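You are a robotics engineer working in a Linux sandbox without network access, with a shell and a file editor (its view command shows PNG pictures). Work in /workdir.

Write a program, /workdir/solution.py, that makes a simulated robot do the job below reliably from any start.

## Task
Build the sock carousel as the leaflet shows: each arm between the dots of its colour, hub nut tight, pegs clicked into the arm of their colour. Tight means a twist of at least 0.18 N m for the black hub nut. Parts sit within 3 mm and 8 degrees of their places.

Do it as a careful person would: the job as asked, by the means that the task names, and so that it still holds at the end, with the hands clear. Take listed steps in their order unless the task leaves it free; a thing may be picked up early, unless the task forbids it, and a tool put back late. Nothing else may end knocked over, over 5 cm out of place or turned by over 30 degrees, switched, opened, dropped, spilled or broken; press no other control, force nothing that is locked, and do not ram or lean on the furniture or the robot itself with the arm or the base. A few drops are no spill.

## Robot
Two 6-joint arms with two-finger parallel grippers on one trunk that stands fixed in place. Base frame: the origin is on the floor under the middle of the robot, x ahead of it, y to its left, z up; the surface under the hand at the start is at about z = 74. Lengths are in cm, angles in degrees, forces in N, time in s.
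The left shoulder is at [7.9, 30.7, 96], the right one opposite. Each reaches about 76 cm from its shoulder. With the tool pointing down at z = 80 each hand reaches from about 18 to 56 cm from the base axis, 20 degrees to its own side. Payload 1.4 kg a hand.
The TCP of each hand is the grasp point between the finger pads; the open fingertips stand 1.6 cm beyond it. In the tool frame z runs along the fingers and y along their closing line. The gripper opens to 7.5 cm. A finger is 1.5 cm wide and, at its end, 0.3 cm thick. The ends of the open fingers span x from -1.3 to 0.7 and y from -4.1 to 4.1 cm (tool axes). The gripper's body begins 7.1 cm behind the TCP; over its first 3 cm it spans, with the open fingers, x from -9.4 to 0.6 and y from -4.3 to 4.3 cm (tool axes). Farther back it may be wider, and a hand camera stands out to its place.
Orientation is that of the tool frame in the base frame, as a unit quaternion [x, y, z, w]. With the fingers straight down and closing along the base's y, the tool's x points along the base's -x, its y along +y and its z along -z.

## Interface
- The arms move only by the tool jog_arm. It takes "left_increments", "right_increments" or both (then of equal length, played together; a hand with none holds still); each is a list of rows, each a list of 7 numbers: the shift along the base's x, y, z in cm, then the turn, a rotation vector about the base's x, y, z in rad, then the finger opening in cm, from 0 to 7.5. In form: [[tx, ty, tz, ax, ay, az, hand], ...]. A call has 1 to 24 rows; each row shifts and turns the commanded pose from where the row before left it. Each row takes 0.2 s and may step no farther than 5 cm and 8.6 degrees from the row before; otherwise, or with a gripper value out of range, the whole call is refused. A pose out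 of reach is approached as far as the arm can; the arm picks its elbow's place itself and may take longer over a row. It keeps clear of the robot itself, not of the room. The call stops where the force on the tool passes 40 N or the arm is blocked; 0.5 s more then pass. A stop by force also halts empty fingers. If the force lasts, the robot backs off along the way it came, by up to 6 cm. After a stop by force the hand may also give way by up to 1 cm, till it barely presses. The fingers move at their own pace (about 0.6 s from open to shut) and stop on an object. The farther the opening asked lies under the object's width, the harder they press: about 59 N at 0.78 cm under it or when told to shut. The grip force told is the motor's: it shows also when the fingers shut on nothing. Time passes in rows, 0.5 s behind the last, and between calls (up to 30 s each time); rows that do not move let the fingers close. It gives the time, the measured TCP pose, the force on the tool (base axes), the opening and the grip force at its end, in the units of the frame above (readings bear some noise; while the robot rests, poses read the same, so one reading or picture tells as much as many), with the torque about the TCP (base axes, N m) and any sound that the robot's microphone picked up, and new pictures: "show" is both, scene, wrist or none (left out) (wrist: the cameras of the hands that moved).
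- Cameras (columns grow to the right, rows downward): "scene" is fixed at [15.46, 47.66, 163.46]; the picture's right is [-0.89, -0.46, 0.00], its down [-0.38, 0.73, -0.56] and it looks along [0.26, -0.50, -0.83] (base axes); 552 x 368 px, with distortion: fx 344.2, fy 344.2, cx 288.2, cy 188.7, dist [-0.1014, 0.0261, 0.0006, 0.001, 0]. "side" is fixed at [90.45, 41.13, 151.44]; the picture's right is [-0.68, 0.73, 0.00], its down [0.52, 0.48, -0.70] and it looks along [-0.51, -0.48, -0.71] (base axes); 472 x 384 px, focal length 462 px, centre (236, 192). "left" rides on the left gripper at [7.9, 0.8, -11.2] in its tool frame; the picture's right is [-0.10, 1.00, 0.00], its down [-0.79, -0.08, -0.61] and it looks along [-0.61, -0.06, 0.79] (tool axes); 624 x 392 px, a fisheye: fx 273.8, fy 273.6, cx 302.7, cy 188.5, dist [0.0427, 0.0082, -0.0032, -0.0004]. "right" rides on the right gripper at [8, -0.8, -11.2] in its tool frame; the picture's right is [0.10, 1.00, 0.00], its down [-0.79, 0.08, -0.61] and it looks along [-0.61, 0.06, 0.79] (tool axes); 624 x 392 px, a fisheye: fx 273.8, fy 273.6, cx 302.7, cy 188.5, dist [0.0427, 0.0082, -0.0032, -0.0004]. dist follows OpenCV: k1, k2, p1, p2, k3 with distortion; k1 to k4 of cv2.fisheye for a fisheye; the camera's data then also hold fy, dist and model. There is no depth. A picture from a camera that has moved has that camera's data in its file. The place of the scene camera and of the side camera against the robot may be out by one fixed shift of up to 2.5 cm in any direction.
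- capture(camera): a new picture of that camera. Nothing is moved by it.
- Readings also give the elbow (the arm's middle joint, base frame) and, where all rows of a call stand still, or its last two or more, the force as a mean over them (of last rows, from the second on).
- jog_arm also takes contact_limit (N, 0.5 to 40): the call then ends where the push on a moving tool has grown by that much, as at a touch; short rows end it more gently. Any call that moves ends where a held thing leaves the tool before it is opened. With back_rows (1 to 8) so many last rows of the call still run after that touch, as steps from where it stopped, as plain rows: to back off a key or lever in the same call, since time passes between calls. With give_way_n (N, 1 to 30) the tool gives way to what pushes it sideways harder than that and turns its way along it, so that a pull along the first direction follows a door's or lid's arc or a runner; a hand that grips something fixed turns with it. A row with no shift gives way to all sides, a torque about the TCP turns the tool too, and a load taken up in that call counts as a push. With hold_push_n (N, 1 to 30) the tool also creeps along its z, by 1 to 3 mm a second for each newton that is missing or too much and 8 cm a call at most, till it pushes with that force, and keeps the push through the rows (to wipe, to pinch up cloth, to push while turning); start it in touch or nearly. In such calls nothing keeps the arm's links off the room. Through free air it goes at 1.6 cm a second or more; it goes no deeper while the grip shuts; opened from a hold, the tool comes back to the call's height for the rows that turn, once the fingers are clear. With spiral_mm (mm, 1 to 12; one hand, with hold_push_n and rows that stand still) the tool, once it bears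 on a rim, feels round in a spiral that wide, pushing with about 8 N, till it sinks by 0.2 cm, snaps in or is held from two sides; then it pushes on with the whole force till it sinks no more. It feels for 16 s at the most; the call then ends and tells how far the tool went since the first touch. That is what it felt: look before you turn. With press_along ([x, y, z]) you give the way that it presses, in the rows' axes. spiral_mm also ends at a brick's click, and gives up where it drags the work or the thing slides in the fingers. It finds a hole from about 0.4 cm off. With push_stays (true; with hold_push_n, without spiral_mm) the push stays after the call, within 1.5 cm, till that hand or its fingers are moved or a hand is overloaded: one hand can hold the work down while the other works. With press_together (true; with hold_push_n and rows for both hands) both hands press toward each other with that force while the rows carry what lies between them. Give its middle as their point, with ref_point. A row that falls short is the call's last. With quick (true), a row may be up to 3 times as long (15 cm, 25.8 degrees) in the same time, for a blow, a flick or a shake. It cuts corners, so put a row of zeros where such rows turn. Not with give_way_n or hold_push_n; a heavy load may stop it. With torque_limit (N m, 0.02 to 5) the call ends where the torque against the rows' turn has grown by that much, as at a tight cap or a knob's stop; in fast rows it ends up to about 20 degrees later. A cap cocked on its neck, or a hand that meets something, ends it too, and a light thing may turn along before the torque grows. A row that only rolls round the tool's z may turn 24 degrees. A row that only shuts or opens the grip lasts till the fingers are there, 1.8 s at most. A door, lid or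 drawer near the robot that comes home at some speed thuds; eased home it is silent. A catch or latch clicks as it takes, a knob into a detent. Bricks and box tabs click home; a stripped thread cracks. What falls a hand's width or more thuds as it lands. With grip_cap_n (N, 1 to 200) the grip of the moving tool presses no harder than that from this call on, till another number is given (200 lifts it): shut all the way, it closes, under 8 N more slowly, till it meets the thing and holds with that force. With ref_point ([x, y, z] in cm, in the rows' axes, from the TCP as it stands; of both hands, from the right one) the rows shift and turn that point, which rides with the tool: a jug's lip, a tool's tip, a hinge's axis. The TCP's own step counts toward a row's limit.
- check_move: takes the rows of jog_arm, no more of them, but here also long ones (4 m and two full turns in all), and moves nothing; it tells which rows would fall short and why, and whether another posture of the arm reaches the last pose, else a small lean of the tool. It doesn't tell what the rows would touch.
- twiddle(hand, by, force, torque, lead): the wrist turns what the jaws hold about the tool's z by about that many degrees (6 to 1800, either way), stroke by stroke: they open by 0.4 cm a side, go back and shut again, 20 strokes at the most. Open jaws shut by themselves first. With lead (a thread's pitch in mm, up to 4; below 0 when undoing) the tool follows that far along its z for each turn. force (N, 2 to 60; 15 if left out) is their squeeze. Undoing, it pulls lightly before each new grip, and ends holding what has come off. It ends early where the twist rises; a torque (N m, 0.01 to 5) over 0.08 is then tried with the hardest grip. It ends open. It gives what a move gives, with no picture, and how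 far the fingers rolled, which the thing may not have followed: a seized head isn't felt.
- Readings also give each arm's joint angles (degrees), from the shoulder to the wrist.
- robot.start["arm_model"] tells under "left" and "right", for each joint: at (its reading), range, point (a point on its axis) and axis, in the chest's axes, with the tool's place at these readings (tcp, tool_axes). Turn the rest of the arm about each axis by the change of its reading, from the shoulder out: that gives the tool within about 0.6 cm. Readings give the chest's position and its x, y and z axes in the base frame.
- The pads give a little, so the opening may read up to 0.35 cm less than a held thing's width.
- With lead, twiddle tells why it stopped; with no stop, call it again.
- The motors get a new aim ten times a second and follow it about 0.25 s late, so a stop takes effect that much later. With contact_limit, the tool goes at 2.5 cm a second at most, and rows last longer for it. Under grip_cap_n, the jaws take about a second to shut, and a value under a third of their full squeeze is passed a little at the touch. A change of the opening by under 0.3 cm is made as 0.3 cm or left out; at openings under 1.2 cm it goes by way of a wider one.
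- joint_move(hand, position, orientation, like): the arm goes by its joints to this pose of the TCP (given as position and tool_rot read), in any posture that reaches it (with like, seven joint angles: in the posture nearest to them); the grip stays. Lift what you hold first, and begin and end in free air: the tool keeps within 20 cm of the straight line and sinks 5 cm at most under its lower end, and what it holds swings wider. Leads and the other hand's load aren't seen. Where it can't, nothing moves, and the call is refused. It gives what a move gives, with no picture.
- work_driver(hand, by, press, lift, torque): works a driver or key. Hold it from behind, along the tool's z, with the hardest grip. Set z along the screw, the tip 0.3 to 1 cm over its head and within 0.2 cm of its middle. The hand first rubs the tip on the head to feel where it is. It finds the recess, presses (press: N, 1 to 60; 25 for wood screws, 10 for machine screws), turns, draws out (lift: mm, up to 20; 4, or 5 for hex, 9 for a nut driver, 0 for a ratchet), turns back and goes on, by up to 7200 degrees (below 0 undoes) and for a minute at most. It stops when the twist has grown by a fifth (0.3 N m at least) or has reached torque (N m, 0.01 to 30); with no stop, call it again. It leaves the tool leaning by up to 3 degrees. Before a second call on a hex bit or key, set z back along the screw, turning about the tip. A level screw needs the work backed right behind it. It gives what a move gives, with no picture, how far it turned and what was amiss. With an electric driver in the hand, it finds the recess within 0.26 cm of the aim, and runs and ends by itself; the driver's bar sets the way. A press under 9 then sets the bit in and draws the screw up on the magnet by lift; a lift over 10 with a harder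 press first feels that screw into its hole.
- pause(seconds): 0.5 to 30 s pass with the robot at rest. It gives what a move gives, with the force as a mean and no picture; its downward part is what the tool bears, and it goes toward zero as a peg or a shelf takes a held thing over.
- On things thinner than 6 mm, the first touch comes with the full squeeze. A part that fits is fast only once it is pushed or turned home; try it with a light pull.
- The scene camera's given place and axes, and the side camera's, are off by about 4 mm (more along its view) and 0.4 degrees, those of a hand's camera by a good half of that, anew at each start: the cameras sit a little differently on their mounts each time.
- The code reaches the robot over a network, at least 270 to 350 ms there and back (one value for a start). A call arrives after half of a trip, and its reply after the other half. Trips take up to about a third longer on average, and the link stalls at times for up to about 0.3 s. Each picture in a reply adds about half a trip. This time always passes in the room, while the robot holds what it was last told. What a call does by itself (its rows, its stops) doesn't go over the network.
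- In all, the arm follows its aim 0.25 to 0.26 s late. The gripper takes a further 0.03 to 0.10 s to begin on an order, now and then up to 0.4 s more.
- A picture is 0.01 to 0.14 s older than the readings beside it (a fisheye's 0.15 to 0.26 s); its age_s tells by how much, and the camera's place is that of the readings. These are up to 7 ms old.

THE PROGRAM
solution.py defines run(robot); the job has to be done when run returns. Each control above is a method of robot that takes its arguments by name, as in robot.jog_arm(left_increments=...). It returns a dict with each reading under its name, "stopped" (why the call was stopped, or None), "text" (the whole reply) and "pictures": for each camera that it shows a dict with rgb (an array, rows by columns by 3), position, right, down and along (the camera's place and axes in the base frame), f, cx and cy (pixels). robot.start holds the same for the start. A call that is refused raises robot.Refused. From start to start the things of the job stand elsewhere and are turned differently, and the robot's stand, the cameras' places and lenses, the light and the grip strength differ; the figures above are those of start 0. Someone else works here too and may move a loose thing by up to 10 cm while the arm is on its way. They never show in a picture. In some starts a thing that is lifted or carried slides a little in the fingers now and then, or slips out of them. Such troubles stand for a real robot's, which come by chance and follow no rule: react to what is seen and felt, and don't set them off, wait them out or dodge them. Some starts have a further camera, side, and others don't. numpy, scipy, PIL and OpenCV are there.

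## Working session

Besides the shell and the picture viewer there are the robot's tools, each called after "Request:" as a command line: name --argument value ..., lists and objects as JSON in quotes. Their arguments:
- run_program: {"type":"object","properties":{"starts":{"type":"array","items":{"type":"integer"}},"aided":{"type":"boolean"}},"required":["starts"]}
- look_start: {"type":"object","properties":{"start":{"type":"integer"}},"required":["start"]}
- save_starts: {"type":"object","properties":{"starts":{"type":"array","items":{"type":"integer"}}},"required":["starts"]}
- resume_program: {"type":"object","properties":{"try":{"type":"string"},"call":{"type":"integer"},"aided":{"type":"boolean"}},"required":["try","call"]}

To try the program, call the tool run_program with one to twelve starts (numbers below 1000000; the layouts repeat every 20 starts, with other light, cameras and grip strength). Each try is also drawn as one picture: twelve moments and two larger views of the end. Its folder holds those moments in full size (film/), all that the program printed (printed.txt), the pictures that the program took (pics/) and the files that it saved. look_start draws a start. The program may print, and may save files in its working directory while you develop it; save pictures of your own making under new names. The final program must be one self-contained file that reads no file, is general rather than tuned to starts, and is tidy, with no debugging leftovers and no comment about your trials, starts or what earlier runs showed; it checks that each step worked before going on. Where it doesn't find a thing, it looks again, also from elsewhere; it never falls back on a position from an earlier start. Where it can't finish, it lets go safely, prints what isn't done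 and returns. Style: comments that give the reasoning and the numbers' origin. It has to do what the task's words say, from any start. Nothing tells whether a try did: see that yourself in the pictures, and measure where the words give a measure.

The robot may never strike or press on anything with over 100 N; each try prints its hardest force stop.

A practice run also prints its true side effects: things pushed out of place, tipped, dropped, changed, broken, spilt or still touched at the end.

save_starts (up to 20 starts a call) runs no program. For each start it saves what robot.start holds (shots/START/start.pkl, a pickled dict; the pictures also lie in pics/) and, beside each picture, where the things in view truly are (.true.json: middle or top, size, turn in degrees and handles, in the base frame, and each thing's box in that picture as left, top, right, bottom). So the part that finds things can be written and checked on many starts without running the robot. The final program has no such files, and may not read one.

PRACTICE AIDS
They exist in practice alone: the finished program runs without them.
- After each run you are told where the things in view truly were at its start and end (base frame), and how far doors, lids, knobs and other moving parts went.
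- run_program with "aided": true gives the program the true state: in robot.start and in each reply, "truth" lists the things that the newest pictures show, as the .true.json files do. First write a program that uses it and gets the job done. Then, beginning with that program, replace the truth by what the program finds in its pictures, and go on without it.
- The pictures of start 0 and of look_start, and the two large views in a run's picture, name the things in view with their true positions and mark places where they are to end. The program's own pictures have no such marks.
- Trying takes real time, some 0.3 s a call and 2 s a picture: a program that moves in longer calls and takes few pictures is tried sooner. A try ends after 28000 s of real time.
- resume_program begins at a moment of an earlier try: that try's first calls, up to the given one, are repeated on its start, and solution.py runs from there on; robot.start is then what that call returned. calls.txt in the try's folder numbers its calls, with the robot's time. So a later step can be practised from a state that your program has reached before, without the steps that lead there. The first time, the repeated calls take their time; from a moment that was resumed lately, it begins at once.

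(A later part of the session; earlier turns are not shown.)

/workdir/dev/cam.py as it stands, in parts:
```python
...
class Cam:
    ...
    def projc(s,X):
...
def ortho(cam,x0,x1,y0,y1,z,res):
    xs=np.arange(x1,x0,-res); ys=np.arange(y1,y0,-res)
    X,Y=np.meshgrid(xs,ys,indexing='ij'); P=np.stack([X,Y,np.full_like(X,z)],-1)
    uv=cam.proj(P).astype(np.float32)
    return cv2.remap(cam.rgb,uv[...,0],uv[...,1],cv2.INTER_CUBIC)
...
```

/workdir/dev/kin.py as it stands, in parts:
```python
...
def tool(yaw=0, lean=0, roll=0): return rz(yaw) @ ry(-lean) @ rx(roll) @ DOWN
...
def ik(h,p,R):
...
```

View /tmp/a.png

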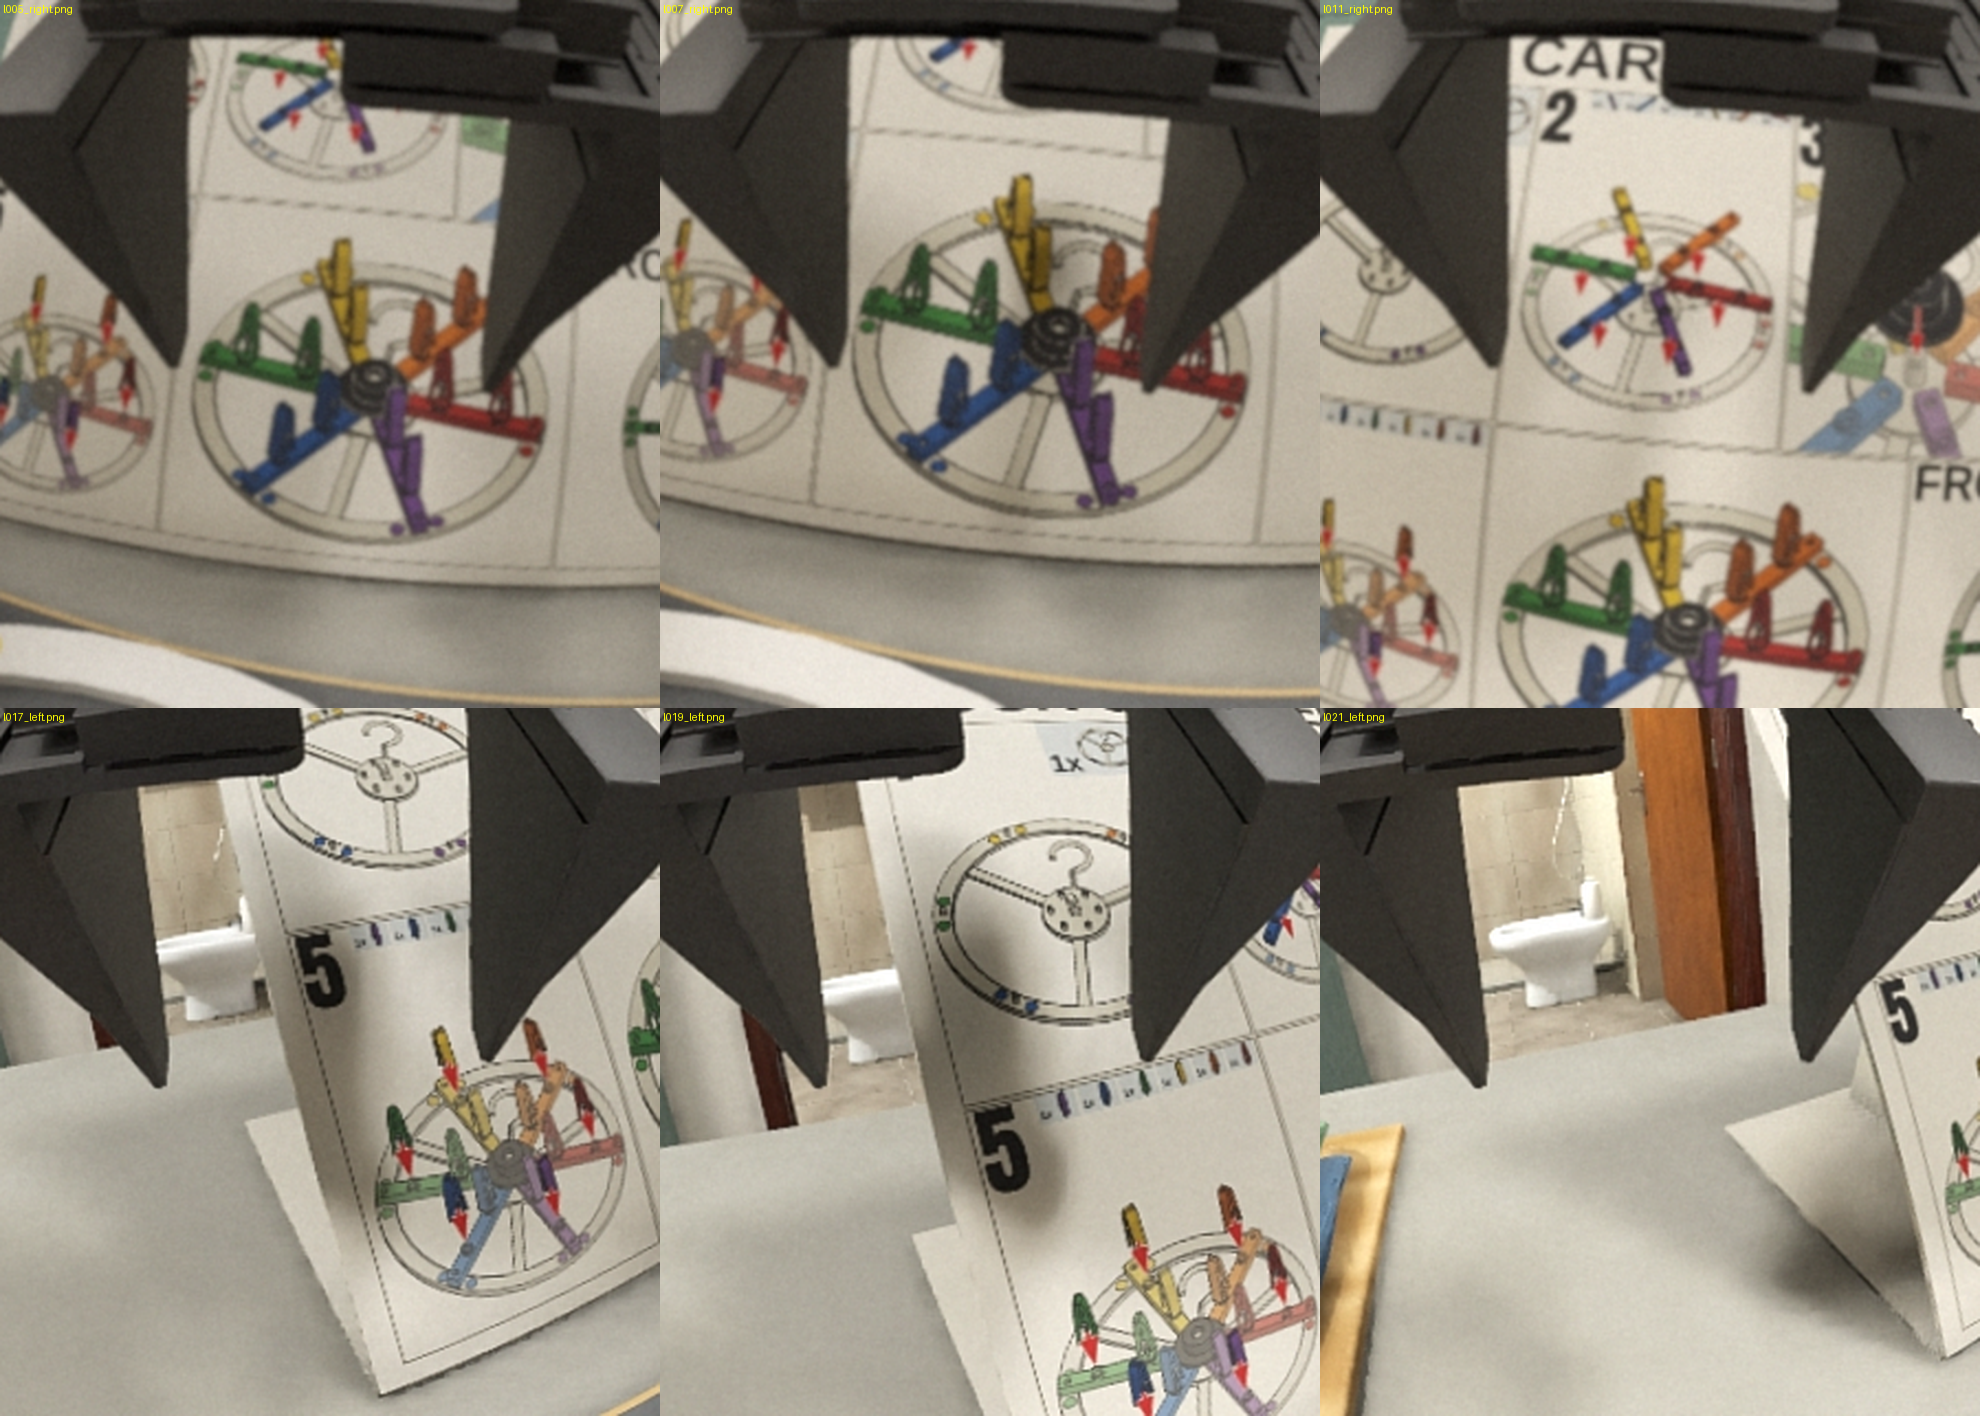

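```bash
cd /workdir/dev; cat > reach.py <<'E'
from kin import *
ANG=dict(green=90,yellow=30,orange=-30,red=-90,purple=-150,blue=150)
def ok(q,emin=38): return q is not None and q[2]>emin and q[2]<165 and abs(q[3])<84 and abs(q[4])<80 and abs(q[5])<112
def minlean(h,p,yaws):
    for lean in sorted(range(-25,60,5),key=abs):
        for y in yaws:
            q=ik(h,np.array(p),tool(y,lean))
            if ok(q): return f'{lean:3d}@{(y+180)%360-180:4d}'
    return '   --   '
for W in [(37.5,-6),(42.5,-6),(42.5,-11),(42.5,-16),(47.5,-11),(47.5,-1),(47.5,4)]:
    print('wheel',W)
    for c,a in ANG.items():
        u=np.array([np.cos(np.radians(a)),np.sin(np.radians(a))])
        s=f'{c:7s}'
        for nm,r,z in (('arm',7.9,77.6),('in',5.4,82.3),('out',10.4,82.3)):
            s+=f' |{nm} '
            for h in ('left','right'): s+=' '+h[0].upper()+minlean(h,[*(np.array(W)+r*u),z],[a,a+180])
        print(s)
    print(' nut',[minlean(h,[*W,79],range(-180,180,15)) for h in ('left','right')], 'far pegs',minlean('left',[W[0]+12.5,W[1]+20.5,81],[0]),minlean('right',[W[0]+12.5,W[1]-20.5,81],[0]),minlean('right',[W[0]+12.5,W[1]-31,81],[0]))
E
python3 reach.py
```

```text
wheel (37.5, -6)
green   |arm  L  0@ -90 R  0@  90 |in  L  0@ -90 R  0@  90 |out  L  0@ -90 R  0@  90
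yellow  |arm  L  0@  30 R  0@  30 |in  L  0@  30 R  0@  30 |out  L  0@-150 R 10@  30
orange  |arm  L 20@ -30 R  0@ -30 |in  L 15@ -30 R  0@ -30 |out  L 30@ -30 R  0@ -30
red     |arm  L 20@ -90 R  0@ -90 |in  L 15@ -90 R  0@  90 |out  L 25@ -90 R  0@ -90
purple  |arm  L  0@-150 R  0@  30 |in  L  0@-150 R  0@  30 |out  L  0@-150 R  0@  30
blue    |arm  L  0@ -30 R  0@ 150 |in  L  0@ -30 R  0@ 150 |out  L  0@ -30 R  0@ 150
 nut ['  0@-165', '  0@ -75'] far pegs   0@   0   0@   0   0@   0
wheel (42.5, -6)
green   |arm  L  0@ -90 R  0@  90 |in  L  0@ -90 R  0@  90 |out  L  0@ -90 R 10@  90
yellow  |arm  L -5@-150 R 10@  30 |in  L -5@-150 R 10@  30 |out  L-15@-150 R 20@  30
orange  |arm  L 30@ -30 R  0@ -30 |in  L 25@ -30 R  0@ -30 |out  L 35@ -30 R  5@ -30
red     |arm  L 30@ -90 R  0@ -90 |in  L 25@ -90 R  0@ -90 |out  L 35@ -90 R  0@ -90
purple  |arm  L  0@-150 R  0@  30 |in  L  0@-150 R  0@  30 |out  L  0@-150 R  0@  30
blue    |arm  L  0@ -30 R  0@ 150 |in  L  0@ -30 R  0@ 150 |out  L  0@ -30 R  0@ 150
 nut ['  0@-150', '  0@ -75'] far pegs  10@   0   5@   0  10@   0
wheel (42.5, -11)
green   |arm  L  5@ -90 R  0@  90 |in  L 10@ -90 R  0@  90 |out  L  0@ -90 R  0@  90
yellow  |arm  L   --    R  5@  30 |in  L   --    R  0@  30 |out  L   --    R 15@  30
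orange  |arm  L 40@ -30 R  0@ -30 |in  L 35@ -30 R  0@ -30 |out  L 45@ -30 R  0@ -30
red     |arm  L 40@ -90 R  0@ -90 |in  L 35@ -90 R  0@ -90 |out  L 45@ -90 R  0@ -90
purple  |arm  L   --    R  0@  30 |in  L   --    R  0@  30 |out  L   --    R  0@  30
blue    |arm  L  0@ -30 R  0@ 150 |in  L 10@ -30 R  0@ 150 |out  L  0@ -30 R  0@ 150
 nut ['-10@-165', '  0@ -90'] far pegs  15@   0   5@   0  10@   0
wheel (42.5, -16)
green   |arm  L 15@ -90 R  0@  90 |in  L 25@ -90 R  0@  90 |out  L 10@ -90 R  0@  90
yellow  |arm  L   --    R  0@  30 |in  L   --    R  0@  30 |out  L   --    R 10@  30
orange  |arm  L 50@ -30 R  0@ -30 |in  L 45@ -30 R  0@ -30 |out  L 55@ -30 R  0@ -30
red     |arm  L 50@ -90 R  0@ -90 |in  L 45@ -90 R  0@ -90 |out  L   --    R  0@ -90
purple  |arm  L   --    R  0@  30 |in  L   --    R  0@  30 |out  L   --    R  0@  30
blue    |arm  L 10@ -30 R  0@ -30 |in  L 20@ -30 R  0@ -30 |out  L  5@ -30 R  0@ 150
 nut [' 30@ -75', '  0@ -90'] far pegs  20@   0  10@   0  15@   0
wheel (47.5, -11)
green   |arm  L 15@ -90 R  0@  90 |in  L 25@ -90 R  0@  90 |out  L 15@ -90 R 10@  90
yellow  |arm  L   --    R 15@  30 |in  L   --    R 10@  30 |out  L   --    R 25@  30
orange  |arm  L 50@ -30 R 10@ -30 |in  L 40@ -30 R  5@ -30 |out  L 55@ -30 R 15@ -30
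red     |arm  L 50@ -90 R  0@ -90 |in  L 50@ -90 R  0@ -90 |out  L   --    R  0@ -90
purple  |arm  L   --    R  0@  30 |in  L   --    R  0@  30 |out  L   --    R  0@  30
blue    |arm  L 10@ -30 R  0@ 150 |in  L 15@ -30 R  0@ -30 |out  L  5@ -30 R  0@ 150
 nut [' 30@ -75', '  0@ -90'] far pegs  30@   0  20@   0  20@   0
wheel (47.5, -1)
green   |arm  L  0@ -90 R 25@  90 |in  L  0@ -90 R 20@  90 |out  L  0@  90 R 35@  90
yellow  |arm  L-25@-150 R 30@  30 |in  L-10@-150 R 25@  30 |out  L 35@  30 R 35@  30
orange  |arm  L 30@ -30 R 25@ -30 |in  L 25@ -30 R-20@ 150 |out  L 40@ -30 R 30@ -30
red     |arm  L 30@ -90 R  0@ -90 |in  L 25@ -90 R  0@  90 |out  L 35@ -90 R  0@ -90
purple  |arm  L  0@-150 R  0@  30 |in  L  0@-150 R  0@  30 |out  L  0@-150 R  0@  30
blue    |arm  L  0@ -30 R  0@ 150 |in  L  0@ -30 R  0@ 150 |out  L  0@ -30 R  0@ 150
 nut ['  0@-150', '  0@ -75'] far pegs  20@   0  20@   0  20@   0
wheel (47.5, 4)
green   |arm  L  0@  90 R 35@  90 |in  L  0@  90 R 35@  90 |out  L  0@  90 R 45@  90
yellow  |arm  L 15@  30 R 35@  30 |in  L 15@  30 R 30@  30 |out  L 25@  30 R 45@  30
orange  |arm  L 25@ -30 R-20@ 150 |in  L 20@ -30 R-20@ 150 |out  L 30@ -30 R 45@ -30
red     |arm  L 20@ -90 R  0@  90 |in  L 15@ -90 R 10@  90 |out  L 25@ -90 R  0@  90
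purple  |arm  L  0@-150 R  0@  30 |in  L  0@-150 R  5@  30 |out  L  0@-150 R  0@  30
blue    |arm  L  0@ -30 R  0@ 150 |in  L  0@ -30 R  0@ 150 |out  L  0@ -30 R  0@ 150
 nut ['  0@-135', ' -5@ -75'] far pegs  20@   0  25@   0  20@   0
```

```bash
cd /workdir/dev; python3 - <<'E'
from PIL import Image
P='../runs/002_start0/pics'
C=[('019',(150,10,250,80)),('019',(400,45,500,115)),('019',(245,145,365,229)),('030',(195,0,315,84)),('028',(230,125,350,209)),('034',(270,70,410,168)),('025',(245,100,365,184)),('034',(220,125,350,216)),('007',(30,5,200,124))]
W=Image.new('RGB',(660*3,462*3))
for k,(n,b) in enumerate(C):
    im=Image.open(f'{P}/{n}_right.png').crop(b).resize((660,462),Image.BICUBIC); W.paste(im,((k%3)*660,(k//3)*462))
W.save('/tmp/a.png')
E
```

```text
(no output)
```

View /tmp/a.png

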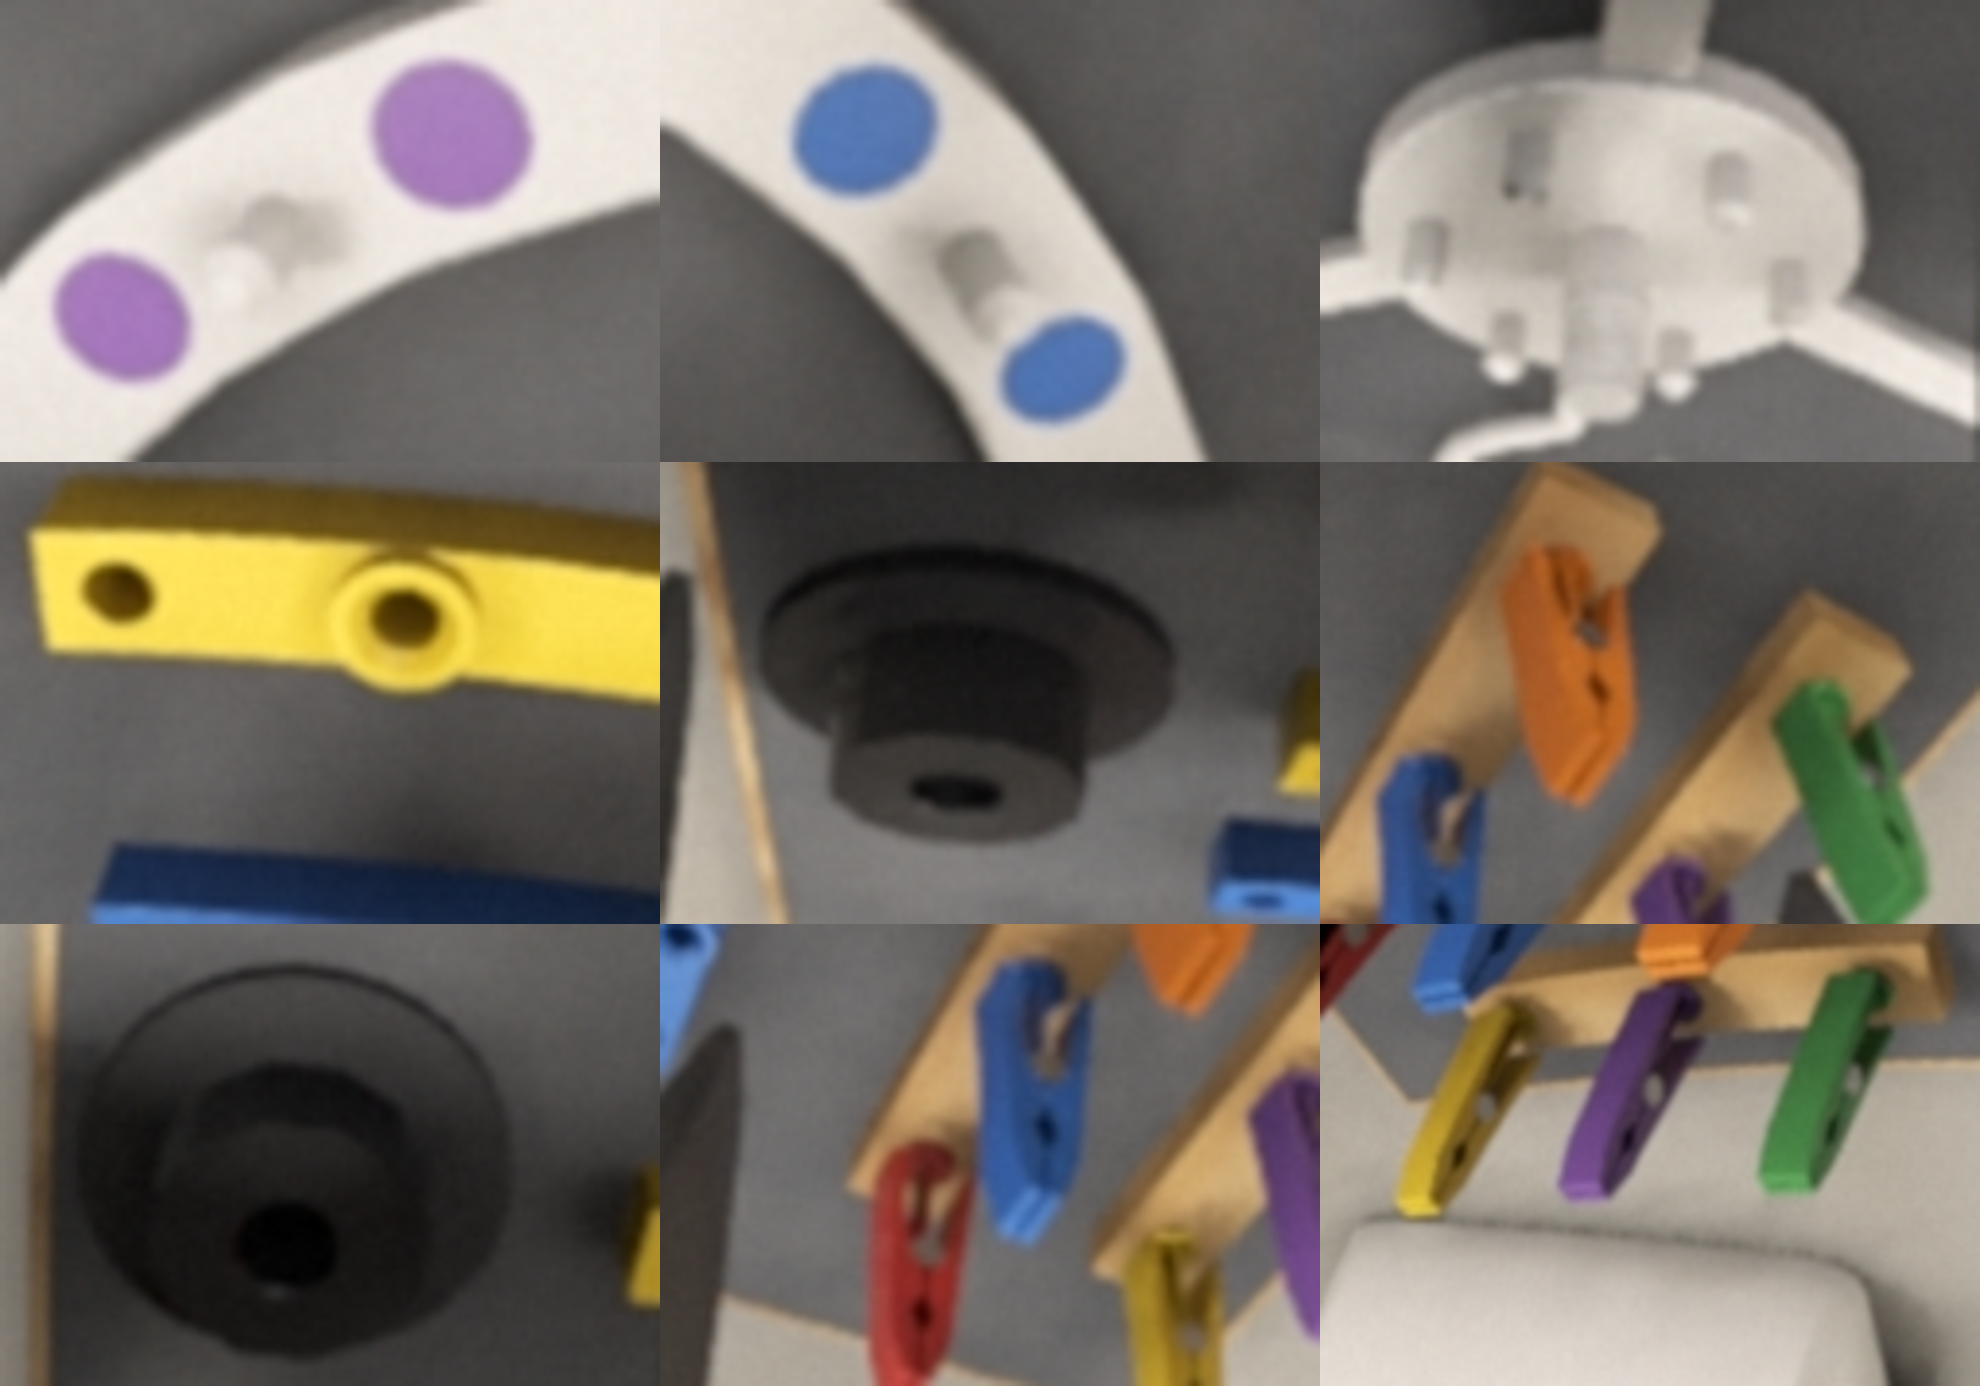

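```bash
cd /workdir/dev; cat > vis0.py <<'E'
import numpy as np, cv2, pickle, copy
from cam import Cam, ortho
from kin import *
from scipy.optimize import least_squares
ANG=dict(green=90,yellow=30,orange=-30,red=-90,purple=-150,blue=150)
HUE=dict(red=0,orange=25,yellow=50,green=125,blue=215,purple=275)
def unit(a): return np.array([np.cos(np.radians(a)),np.sin(np.radians(a)),0*np.asarray(a)]).T
def member(rgb,c):
    f=rgb.astype(np.float32)/255; hsv=cv2.cvtColor(f,cv2.COLOR_RGB2HSV); h,s,v=hsv[...,0],hsv[...,1],hsv[...,2]
    if c=='white': return f.min(-1)*1.6
    dh=np.abs((h-HUE[c]+180)%360-180); w=dict(red=14,orange=11,yellow=12,green=40,blue=25,purple=30)[c]
    return np.clip((s-0.15)/0.3,0,1)*np.clip(1.5-dh/w,0,1)
def moved(cam,x,piv):
    c=copy.copy(cam); R=Rot.from_rotvec(x[3:]).as_matrix(); c.R=R@cam.R; c.c=piv+R@(cam.c-piv)+x[:3]; return c
def seg(a,b,step=0.5,trim=0.15):
    a=np.array(a,float);b=np.array(b,float);L=np.linalg.norm(b-a); n=max(1,int((L-2*trim)/step)); t=(trim+(np.arange(n)+.5)/n*(L-2*trim))/L
    return a+t[:,None]*(b-a),np.tile((b-a)/L,(n,1))
def sample(img,uv): return cv2.remap(img,uv[...,0].astype(np.float32),uv[...,1].astype(np.float32),cv2.INTER_LINEAR,borderMode=cv2.BORDER_REPLICATE)
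def search(M,uv,n,rng):
    t=np.arange(-rng-2,rng+2.01,.5); pr=sample(M,uv[:,None]+t[None,:,None]*n[:,None])
    g=pr[:,:-8]+pr[:,1:-7]-pr[:,7:-1]-pr[:,8:]; g=g/2; tt=t[4:-4]
    k=np.argmax(g*(1-0.3*(tt/rng)**2),1); return tt[k],g[np.arange(len(k)),k]
def subpix(img,uv,n,t0,half=2.5):
    t=np.linspace(-half,half,11)
    for _ in range(2):
        pr=sample(img,uv[:,None]+(t0[:,None]+t)[...,None]*n[:,None]); d=pr[:,0]-pr[:,-1]
        a=((pr-pr[:,-1:])*d[:,None]).sum(-1)/((d*d).sum(-1)[:,None]+1e-9)
        t0=t0+np.clip(np.trapezoid(a,t,axis=1)-half,-1.5,1.5)
    return t0
E
python3 - <<'E'
from vis0 import *
from PIL import Image
L=pickle.load(open('../runs/002_start0/log.pkl','rb'))
print(len(L), L[0][4]['truth'][:2] if isinstance(L[0][4]['truth'],list) else L[0][4]['truth'])
cams=[Cam(l[4]['pictures']['right']) for l in L]
o=[ortho(cams[i],26,59,-28,6,75.6,0.04) for i in (5,6,7,0)]
Image.fromarray(np.vstack([np.hstack(o[:2]),np.hstack(o[2:])])).save('/tmp/a.png')
for l,c in zip(L,cams): print(l[3].T@(c.c-l[2]), (l[3].T@c.R).T.ravel())
E
```

```text
14 [{'name': 'red carousel arm', 'centre': [32.5, -36.0, 75.6], 'size': [12.2, 1.4, 1.5], 'yaw': -90.0, 'tilt': 0, 'foot_top_z': [74.9, 76.4]}, {'name': 'orange carousel arm', 'centre': [32.5, 14.0, 75.6], 'size': [12.2, 1.4, 1.5], 'yaw': -90.0, 'tilt': 0, 'foot_top_z': [74.9, 76.4]}]
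[  7.96  -0.71 -11.11] [ 0.09  1.   -0.   -0.79  0.07 -0.61 -0.61  0.06  0.79]
[  7.91  -0.68 -11.13] [ 0.1   1.    0.   -0.79  0.08 -0.61 -0.61  0.06  0.79]
[  7.86  -0.67 -11.11] [ 0.1   1.    0.   -0.78  0.08 -0.62 -0.61  0.06  0.79]
[  7.96  -0.7  -11.18] [ 0.1   1.    0.   -0.79  0.08 -0.61 -0.61  0.06  0.79]
[  7.93  -0.71 -11.13] [ 0.1   0.99 -0.   -0.79  0.08 -0.61 -0.61  0.06  0.79]
[  7.95  -0.66 -11.15] [ 0.1   1.   -0.   -0.79  0.08 -0.61 -0.61  0.06  0.79]
[  7.89  -0.66 -11.11] [ 0.1   1.   -0.   -0.79  0.08 -0.61 -0.61  0.06  0.79]
[  7.86  -0.63 -11.05] [ 0.1   1.    0.   -0.78  0.08 -0.62 -0.61  0.06  0.79]
[  7.91  -0.75 -11.15] [ 0.1   0.99  0.   -0.79  0.08 -0.61 -0.61  0.06  0.79]
[  7.99  -0.75 -11.18] [ 0.1   0.99 -0.   -0.79  0.08 -0.61 -0.61  0.06  0.79]
[  7.83  -0.74 -11.07] [ 0.1   0.99  0.   -0.78  0.08 -0.62 -0.61  0.06  0.79]
[  8.01  -0.64 -11.19] [ 0.1   1.    0.   -0.79  0.08 -0.61 -0.6   0.06  0.79]
[  7.94  -0.66 -11.16] [ 0.09  1.    0.   -0.79  0.07 -0.61 -0.61  0.06  0.79]
[  7.94  -0.71 -11.16] [ 0.1   0.99  0.   -0.79  0.08 -0.61 -0.61  0.06  0.79]
```

View /tmp/a.png

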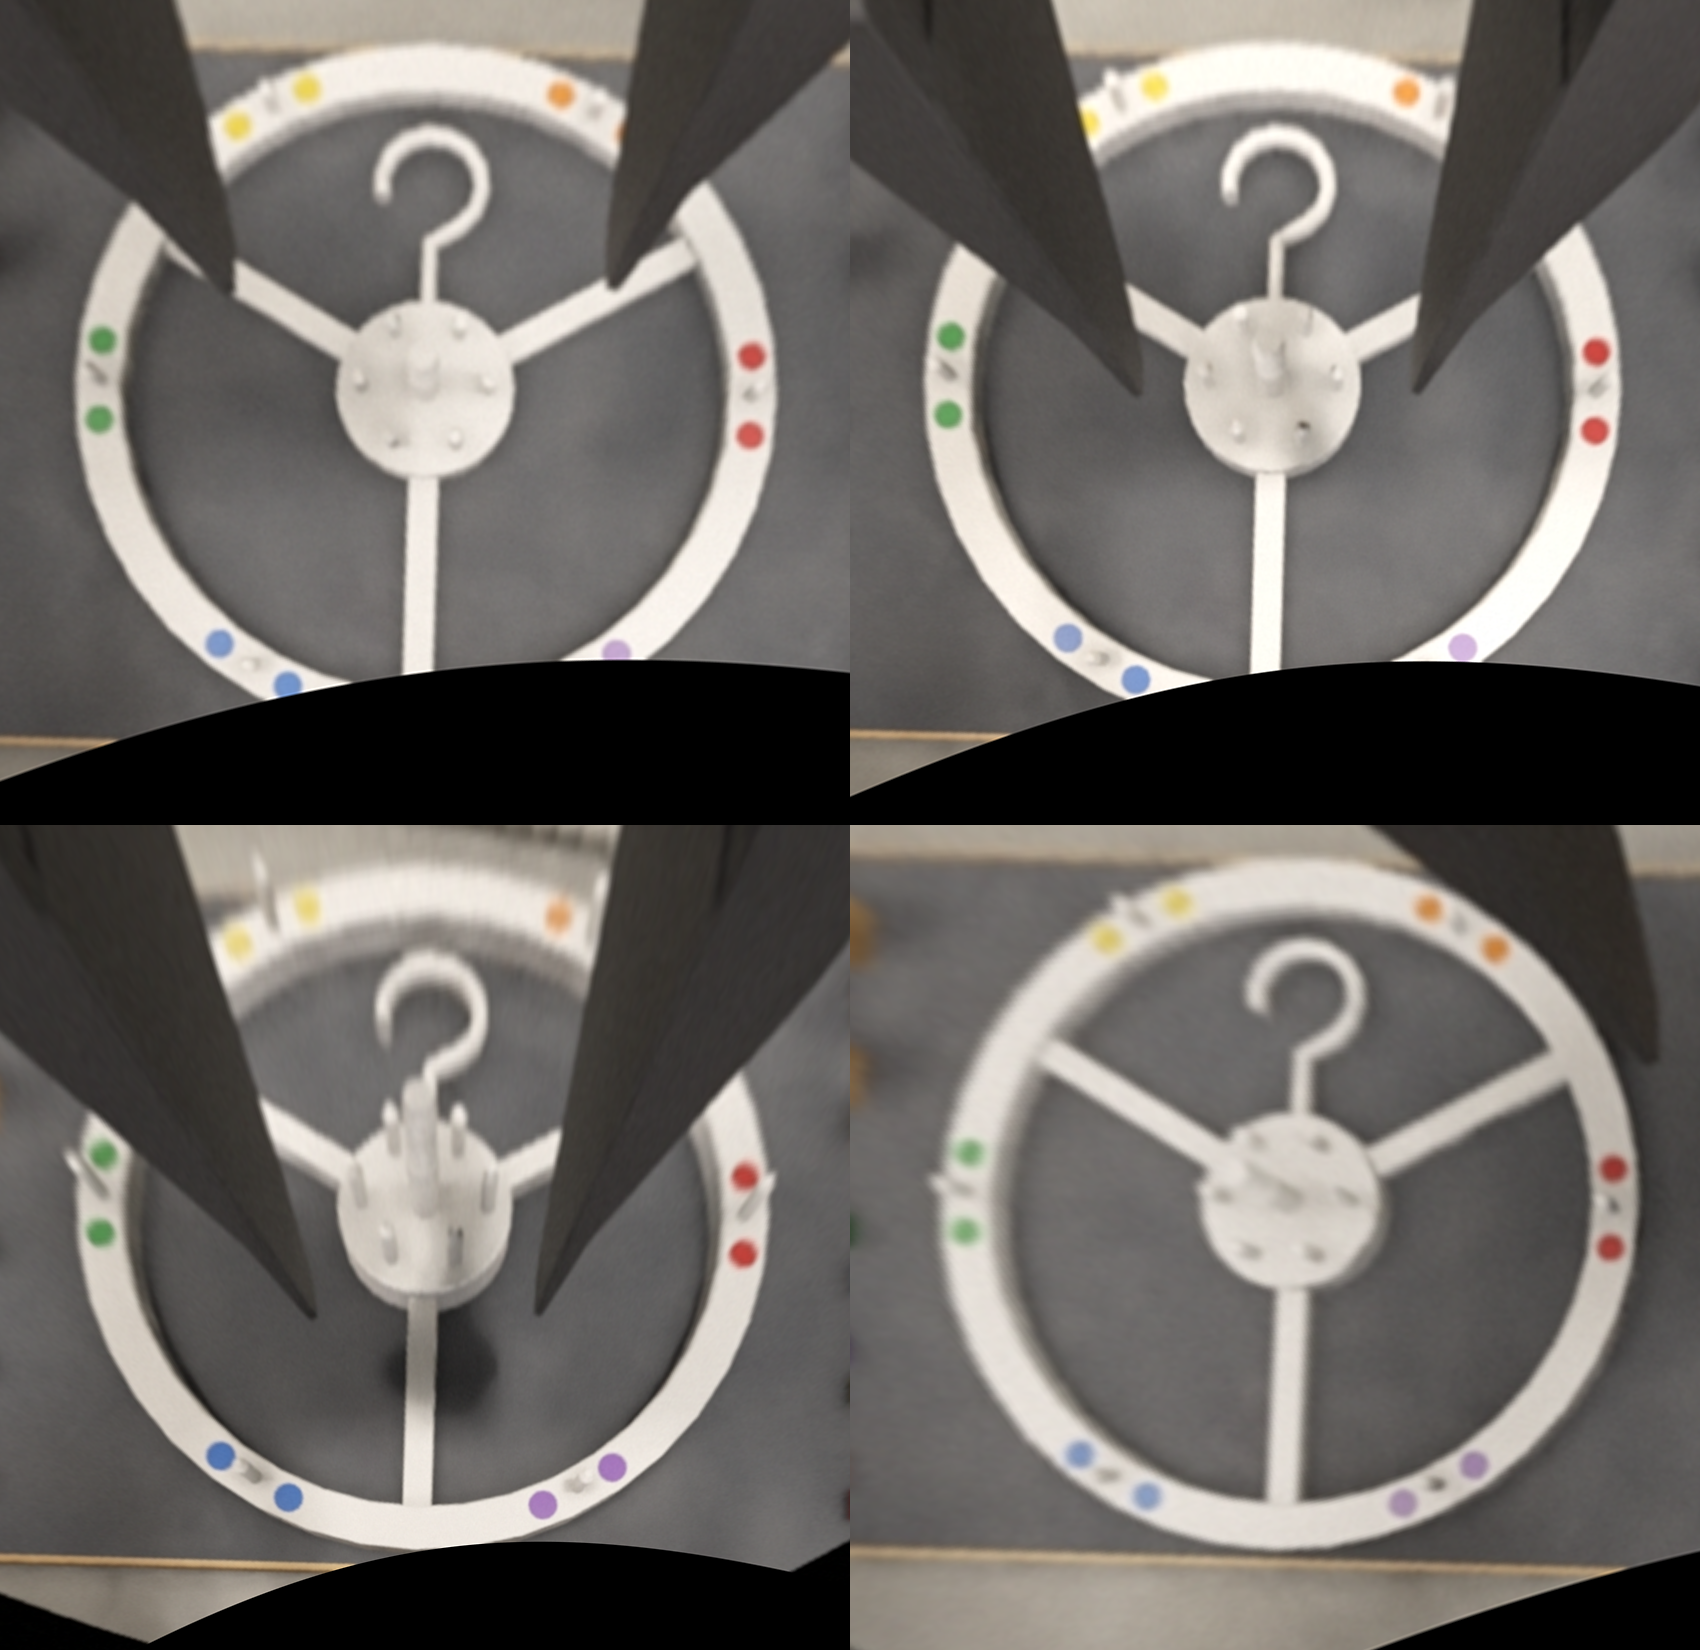

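```bash
cd /workdir/dev; python3 - <<'E'
from PIL import Image, ImageDraw
import numpy as np
P='../runs/002_start0/pics'
W=Image.new('RGB',(1480,2000))
for k,n in enumerate(('002','038')):
    a=np.array(Image.open(f'{P}/{n}_right.png').crop((110,130,480,380))).astype(float)
    im=Image.fromarray((255*(a/255)**0.6).astype(np.uint8)).resize((1480,1000),Image.BICUBIC); d=ImageDraw.Draw(im)
    for x in range(120,480,20): d.line([((x+.5-110)*4,0),((x+.5-110)*4,1000)],fill=(255,0,0),width=1) if x%40==0 else None; d.text(((x-110)*4,0),str(x),fill='yellow')
    for y in range(140,380,20): d.line([(0,(y+.5-130)*4),(1480,(y+.5-130)*4)],fill=(255,0,0),width=1) if y%40==0 else None; d.text((0,(y-130)*4),str(y),fill='yellow')
    W.paste(im,(0,k*1000))
W.save('/tmp/a.png')
E
```

```text
(no output)
```

View /tmp/a.png

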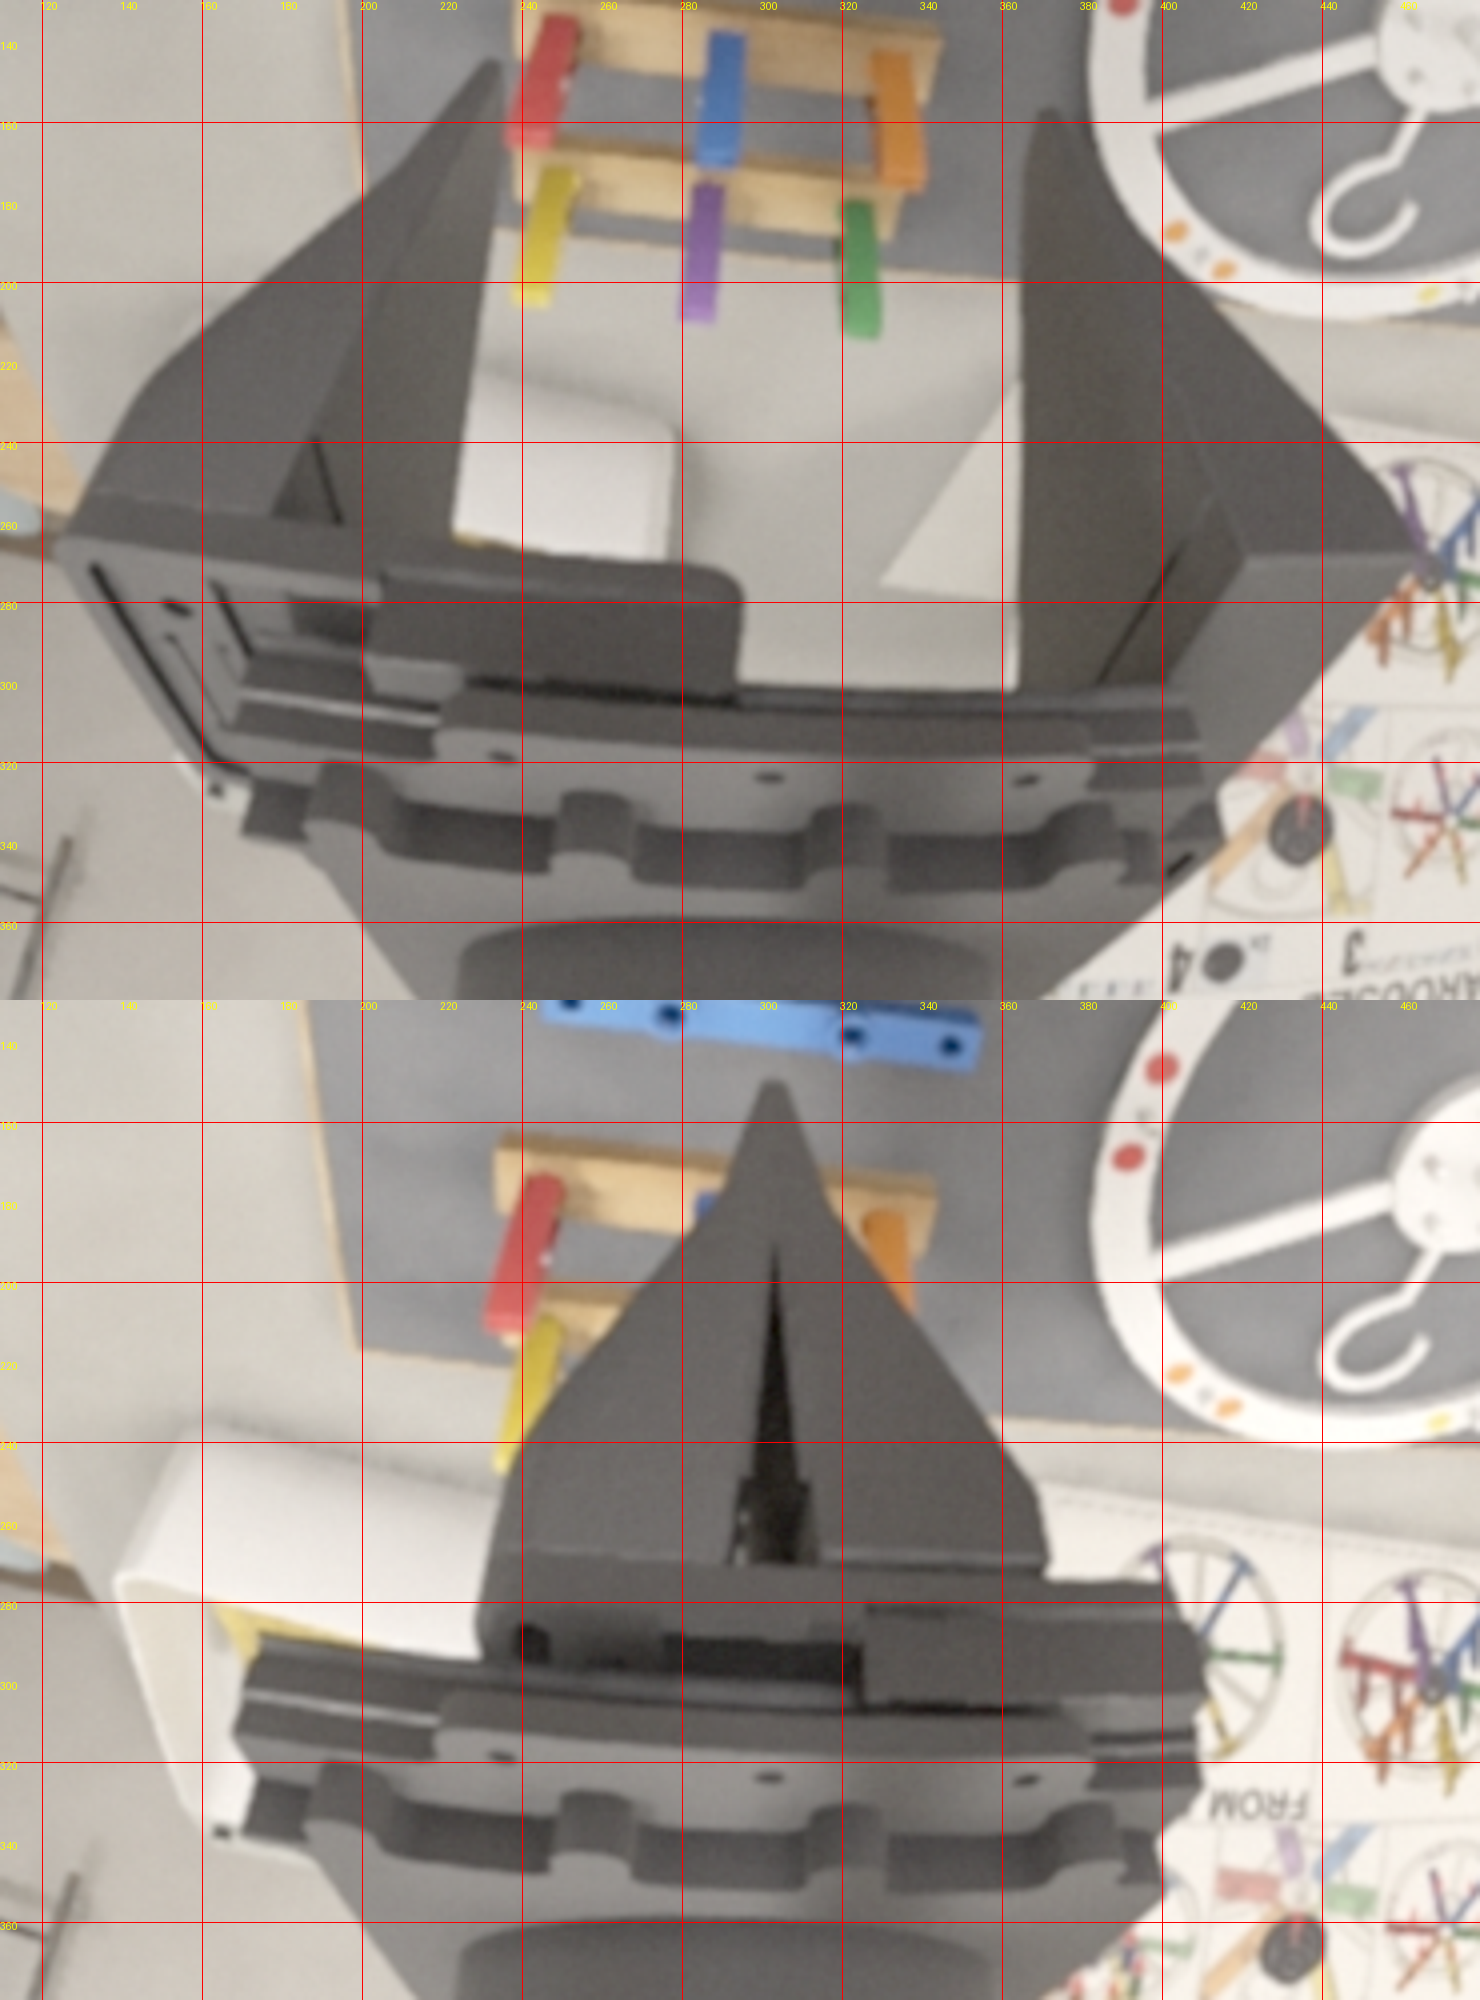

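```bash
cd /workdir/dev; python3 - <<'E'
from vis0 import *
L=pickle.load(open('../runs/002_start0/log.pkl','rb'))
cams=[Cam(l[4]['pictures']['right']) for l in L]
c=copy.copy(cams[0]); c.c=np.mean([l[3].T@(k.c-l[2]) for l,k in zip(L,cams)],0); c.R=Rot.from_matrix([l[3].T@k.R for l,k in zip(L,cams)]).mean().as_matrix()
print(c.c,c.R)
for s,prs in ((1,[((371,157),(303.5,150)),((394,190),(318,182)),((454,250),(368,250)),((466,267),(371,270)),((421,269),(314,267))]),(-1,[((233,144),(302,149)),((207,172),(287,182)),((145,226),(236,245)),((123,263),(228,283)),((295,277),(403,278))])):
    c2=copy.copy(c); c2.c=c.c-[0,s*3.745,0]
    for a,b in prs: print(s,tri([c2,c],[a,b]))
def ony(uv,y):
    d=c.ray(uv)[0]; return c.c+d*(y-c.c[1])/d[1]
for uv in [(368,158),(365,175),(364,220),(364,300)]: print(uv,ony(uv,3.745))
for uv in [(235,145),(235,160),(233,187),(223,260)]: print(uv,ony(uv,-3.745))
print(c.projc((np.array([[0,0,0],[0,0,1.6],[.7,3.75,1.6],[-1.3,3.75,1.6],[0,0,5]])-c.c)@c.R))
E
```

```text
[  7.93  -0.69 -11.13] [[ 0.1  -0.79 -0.61]
 [ 1.    0.08  0.06]
 [ 0.   -0.61  0.79]]Traceback (most recent call last):
  File "<stdin>", line 8, in <module>
NameError: name 'tri' is not defined
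```

```bash
cd /workdir/dev; sed -i 's/from cam import Cam, ortho/from cam import Cam, ortho, tri/' vis0.py; python3 - <<'E'
from vis0 import *
L=pickle.load(open('../runs/002_start0/log.pkl','rb'))
cams=[Cam(l[4]['pictures']['right']) for l in L]
c=copy.copy(cams[0]); c.c=np.mean([l[3].T@(k.c-l[2]) for l,k in zip(L,cams)],0); c.R=Rot.from_matrix([l[3].T@k.R for l,k in zip(L,cams)]).mean().as_matrix()
for s,prs in ((1,[((371,157),(303.5,150)),((394,190),(318,182)),((454,250),(368,250)),((466,267),(371,270)),((421,269),(314,267))]),(-1,[((233,144),(302,149)),((207,172),(287,182)),((145,226),(236,245)),((123,263),(228,283)),((295,277),(403,278))])):
    c2=copy.copy(c); c2.c=c.c-[0,s*3.745,0]
    for a,b in prs: print(s,tri([c2,c],[a,b]))
def ony(uv,y):
    d=c.ray(uv)[0]; return c.c+d*(y-c.c[1])/d[1]
for uv in [(368,158),(365,175),(364,220),(364,300)]: print(uv,ony(uv,3.745))
for uv in [(235,145),(235,160),(233,187),(223,260)]: print(uv,ony(uv,-3.745))
print(c.projc((np.array([[0,0,0],[0,0,1.6],[.7,3.75,1.6],[-1.3,3.75,1.6],[0,0,5]])-c.c)@c.R))
E
```

```text
1 [0.66 0.07 1.61]
1 [ 0.5   0.75 -1.01]
1 [ 0.51  2.44 -4.85]
1 [ 0.96  2.21 -6.07]
1 [ 0.83  0.37 -5.97]
-1 [ 0.66 -0.01  1.72]
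-1 [ 0.59 -0.67 -1.1 ]
-1 [ 0.28 -2.35 -4.64]
-1 [ 0.56 -2.28 -6.55]
-1 [ 0.42  3.55 -6.09]
(368, 158) [0.42 3.75 1.85]
(365, 175) [-0.56  3.75  1.58]
(364, 220) [-2.25  3.75 -0.39]
(364, 300) [-4.48  3.75 -4.14]
(235, 145) [ 0.37 -3.75  2.13]
(235, 160) [-0.52 -3.74  1.97]
(233, 187) [-1.8  -3.75  1.08]
(223, 260) [-3.86 -3.75 -2.56]
[[300.87 177.62]
 [301.04 160.65]
 [370.13 156.12]
 [362.15 184.94]
 [301.32 133.12]]
```

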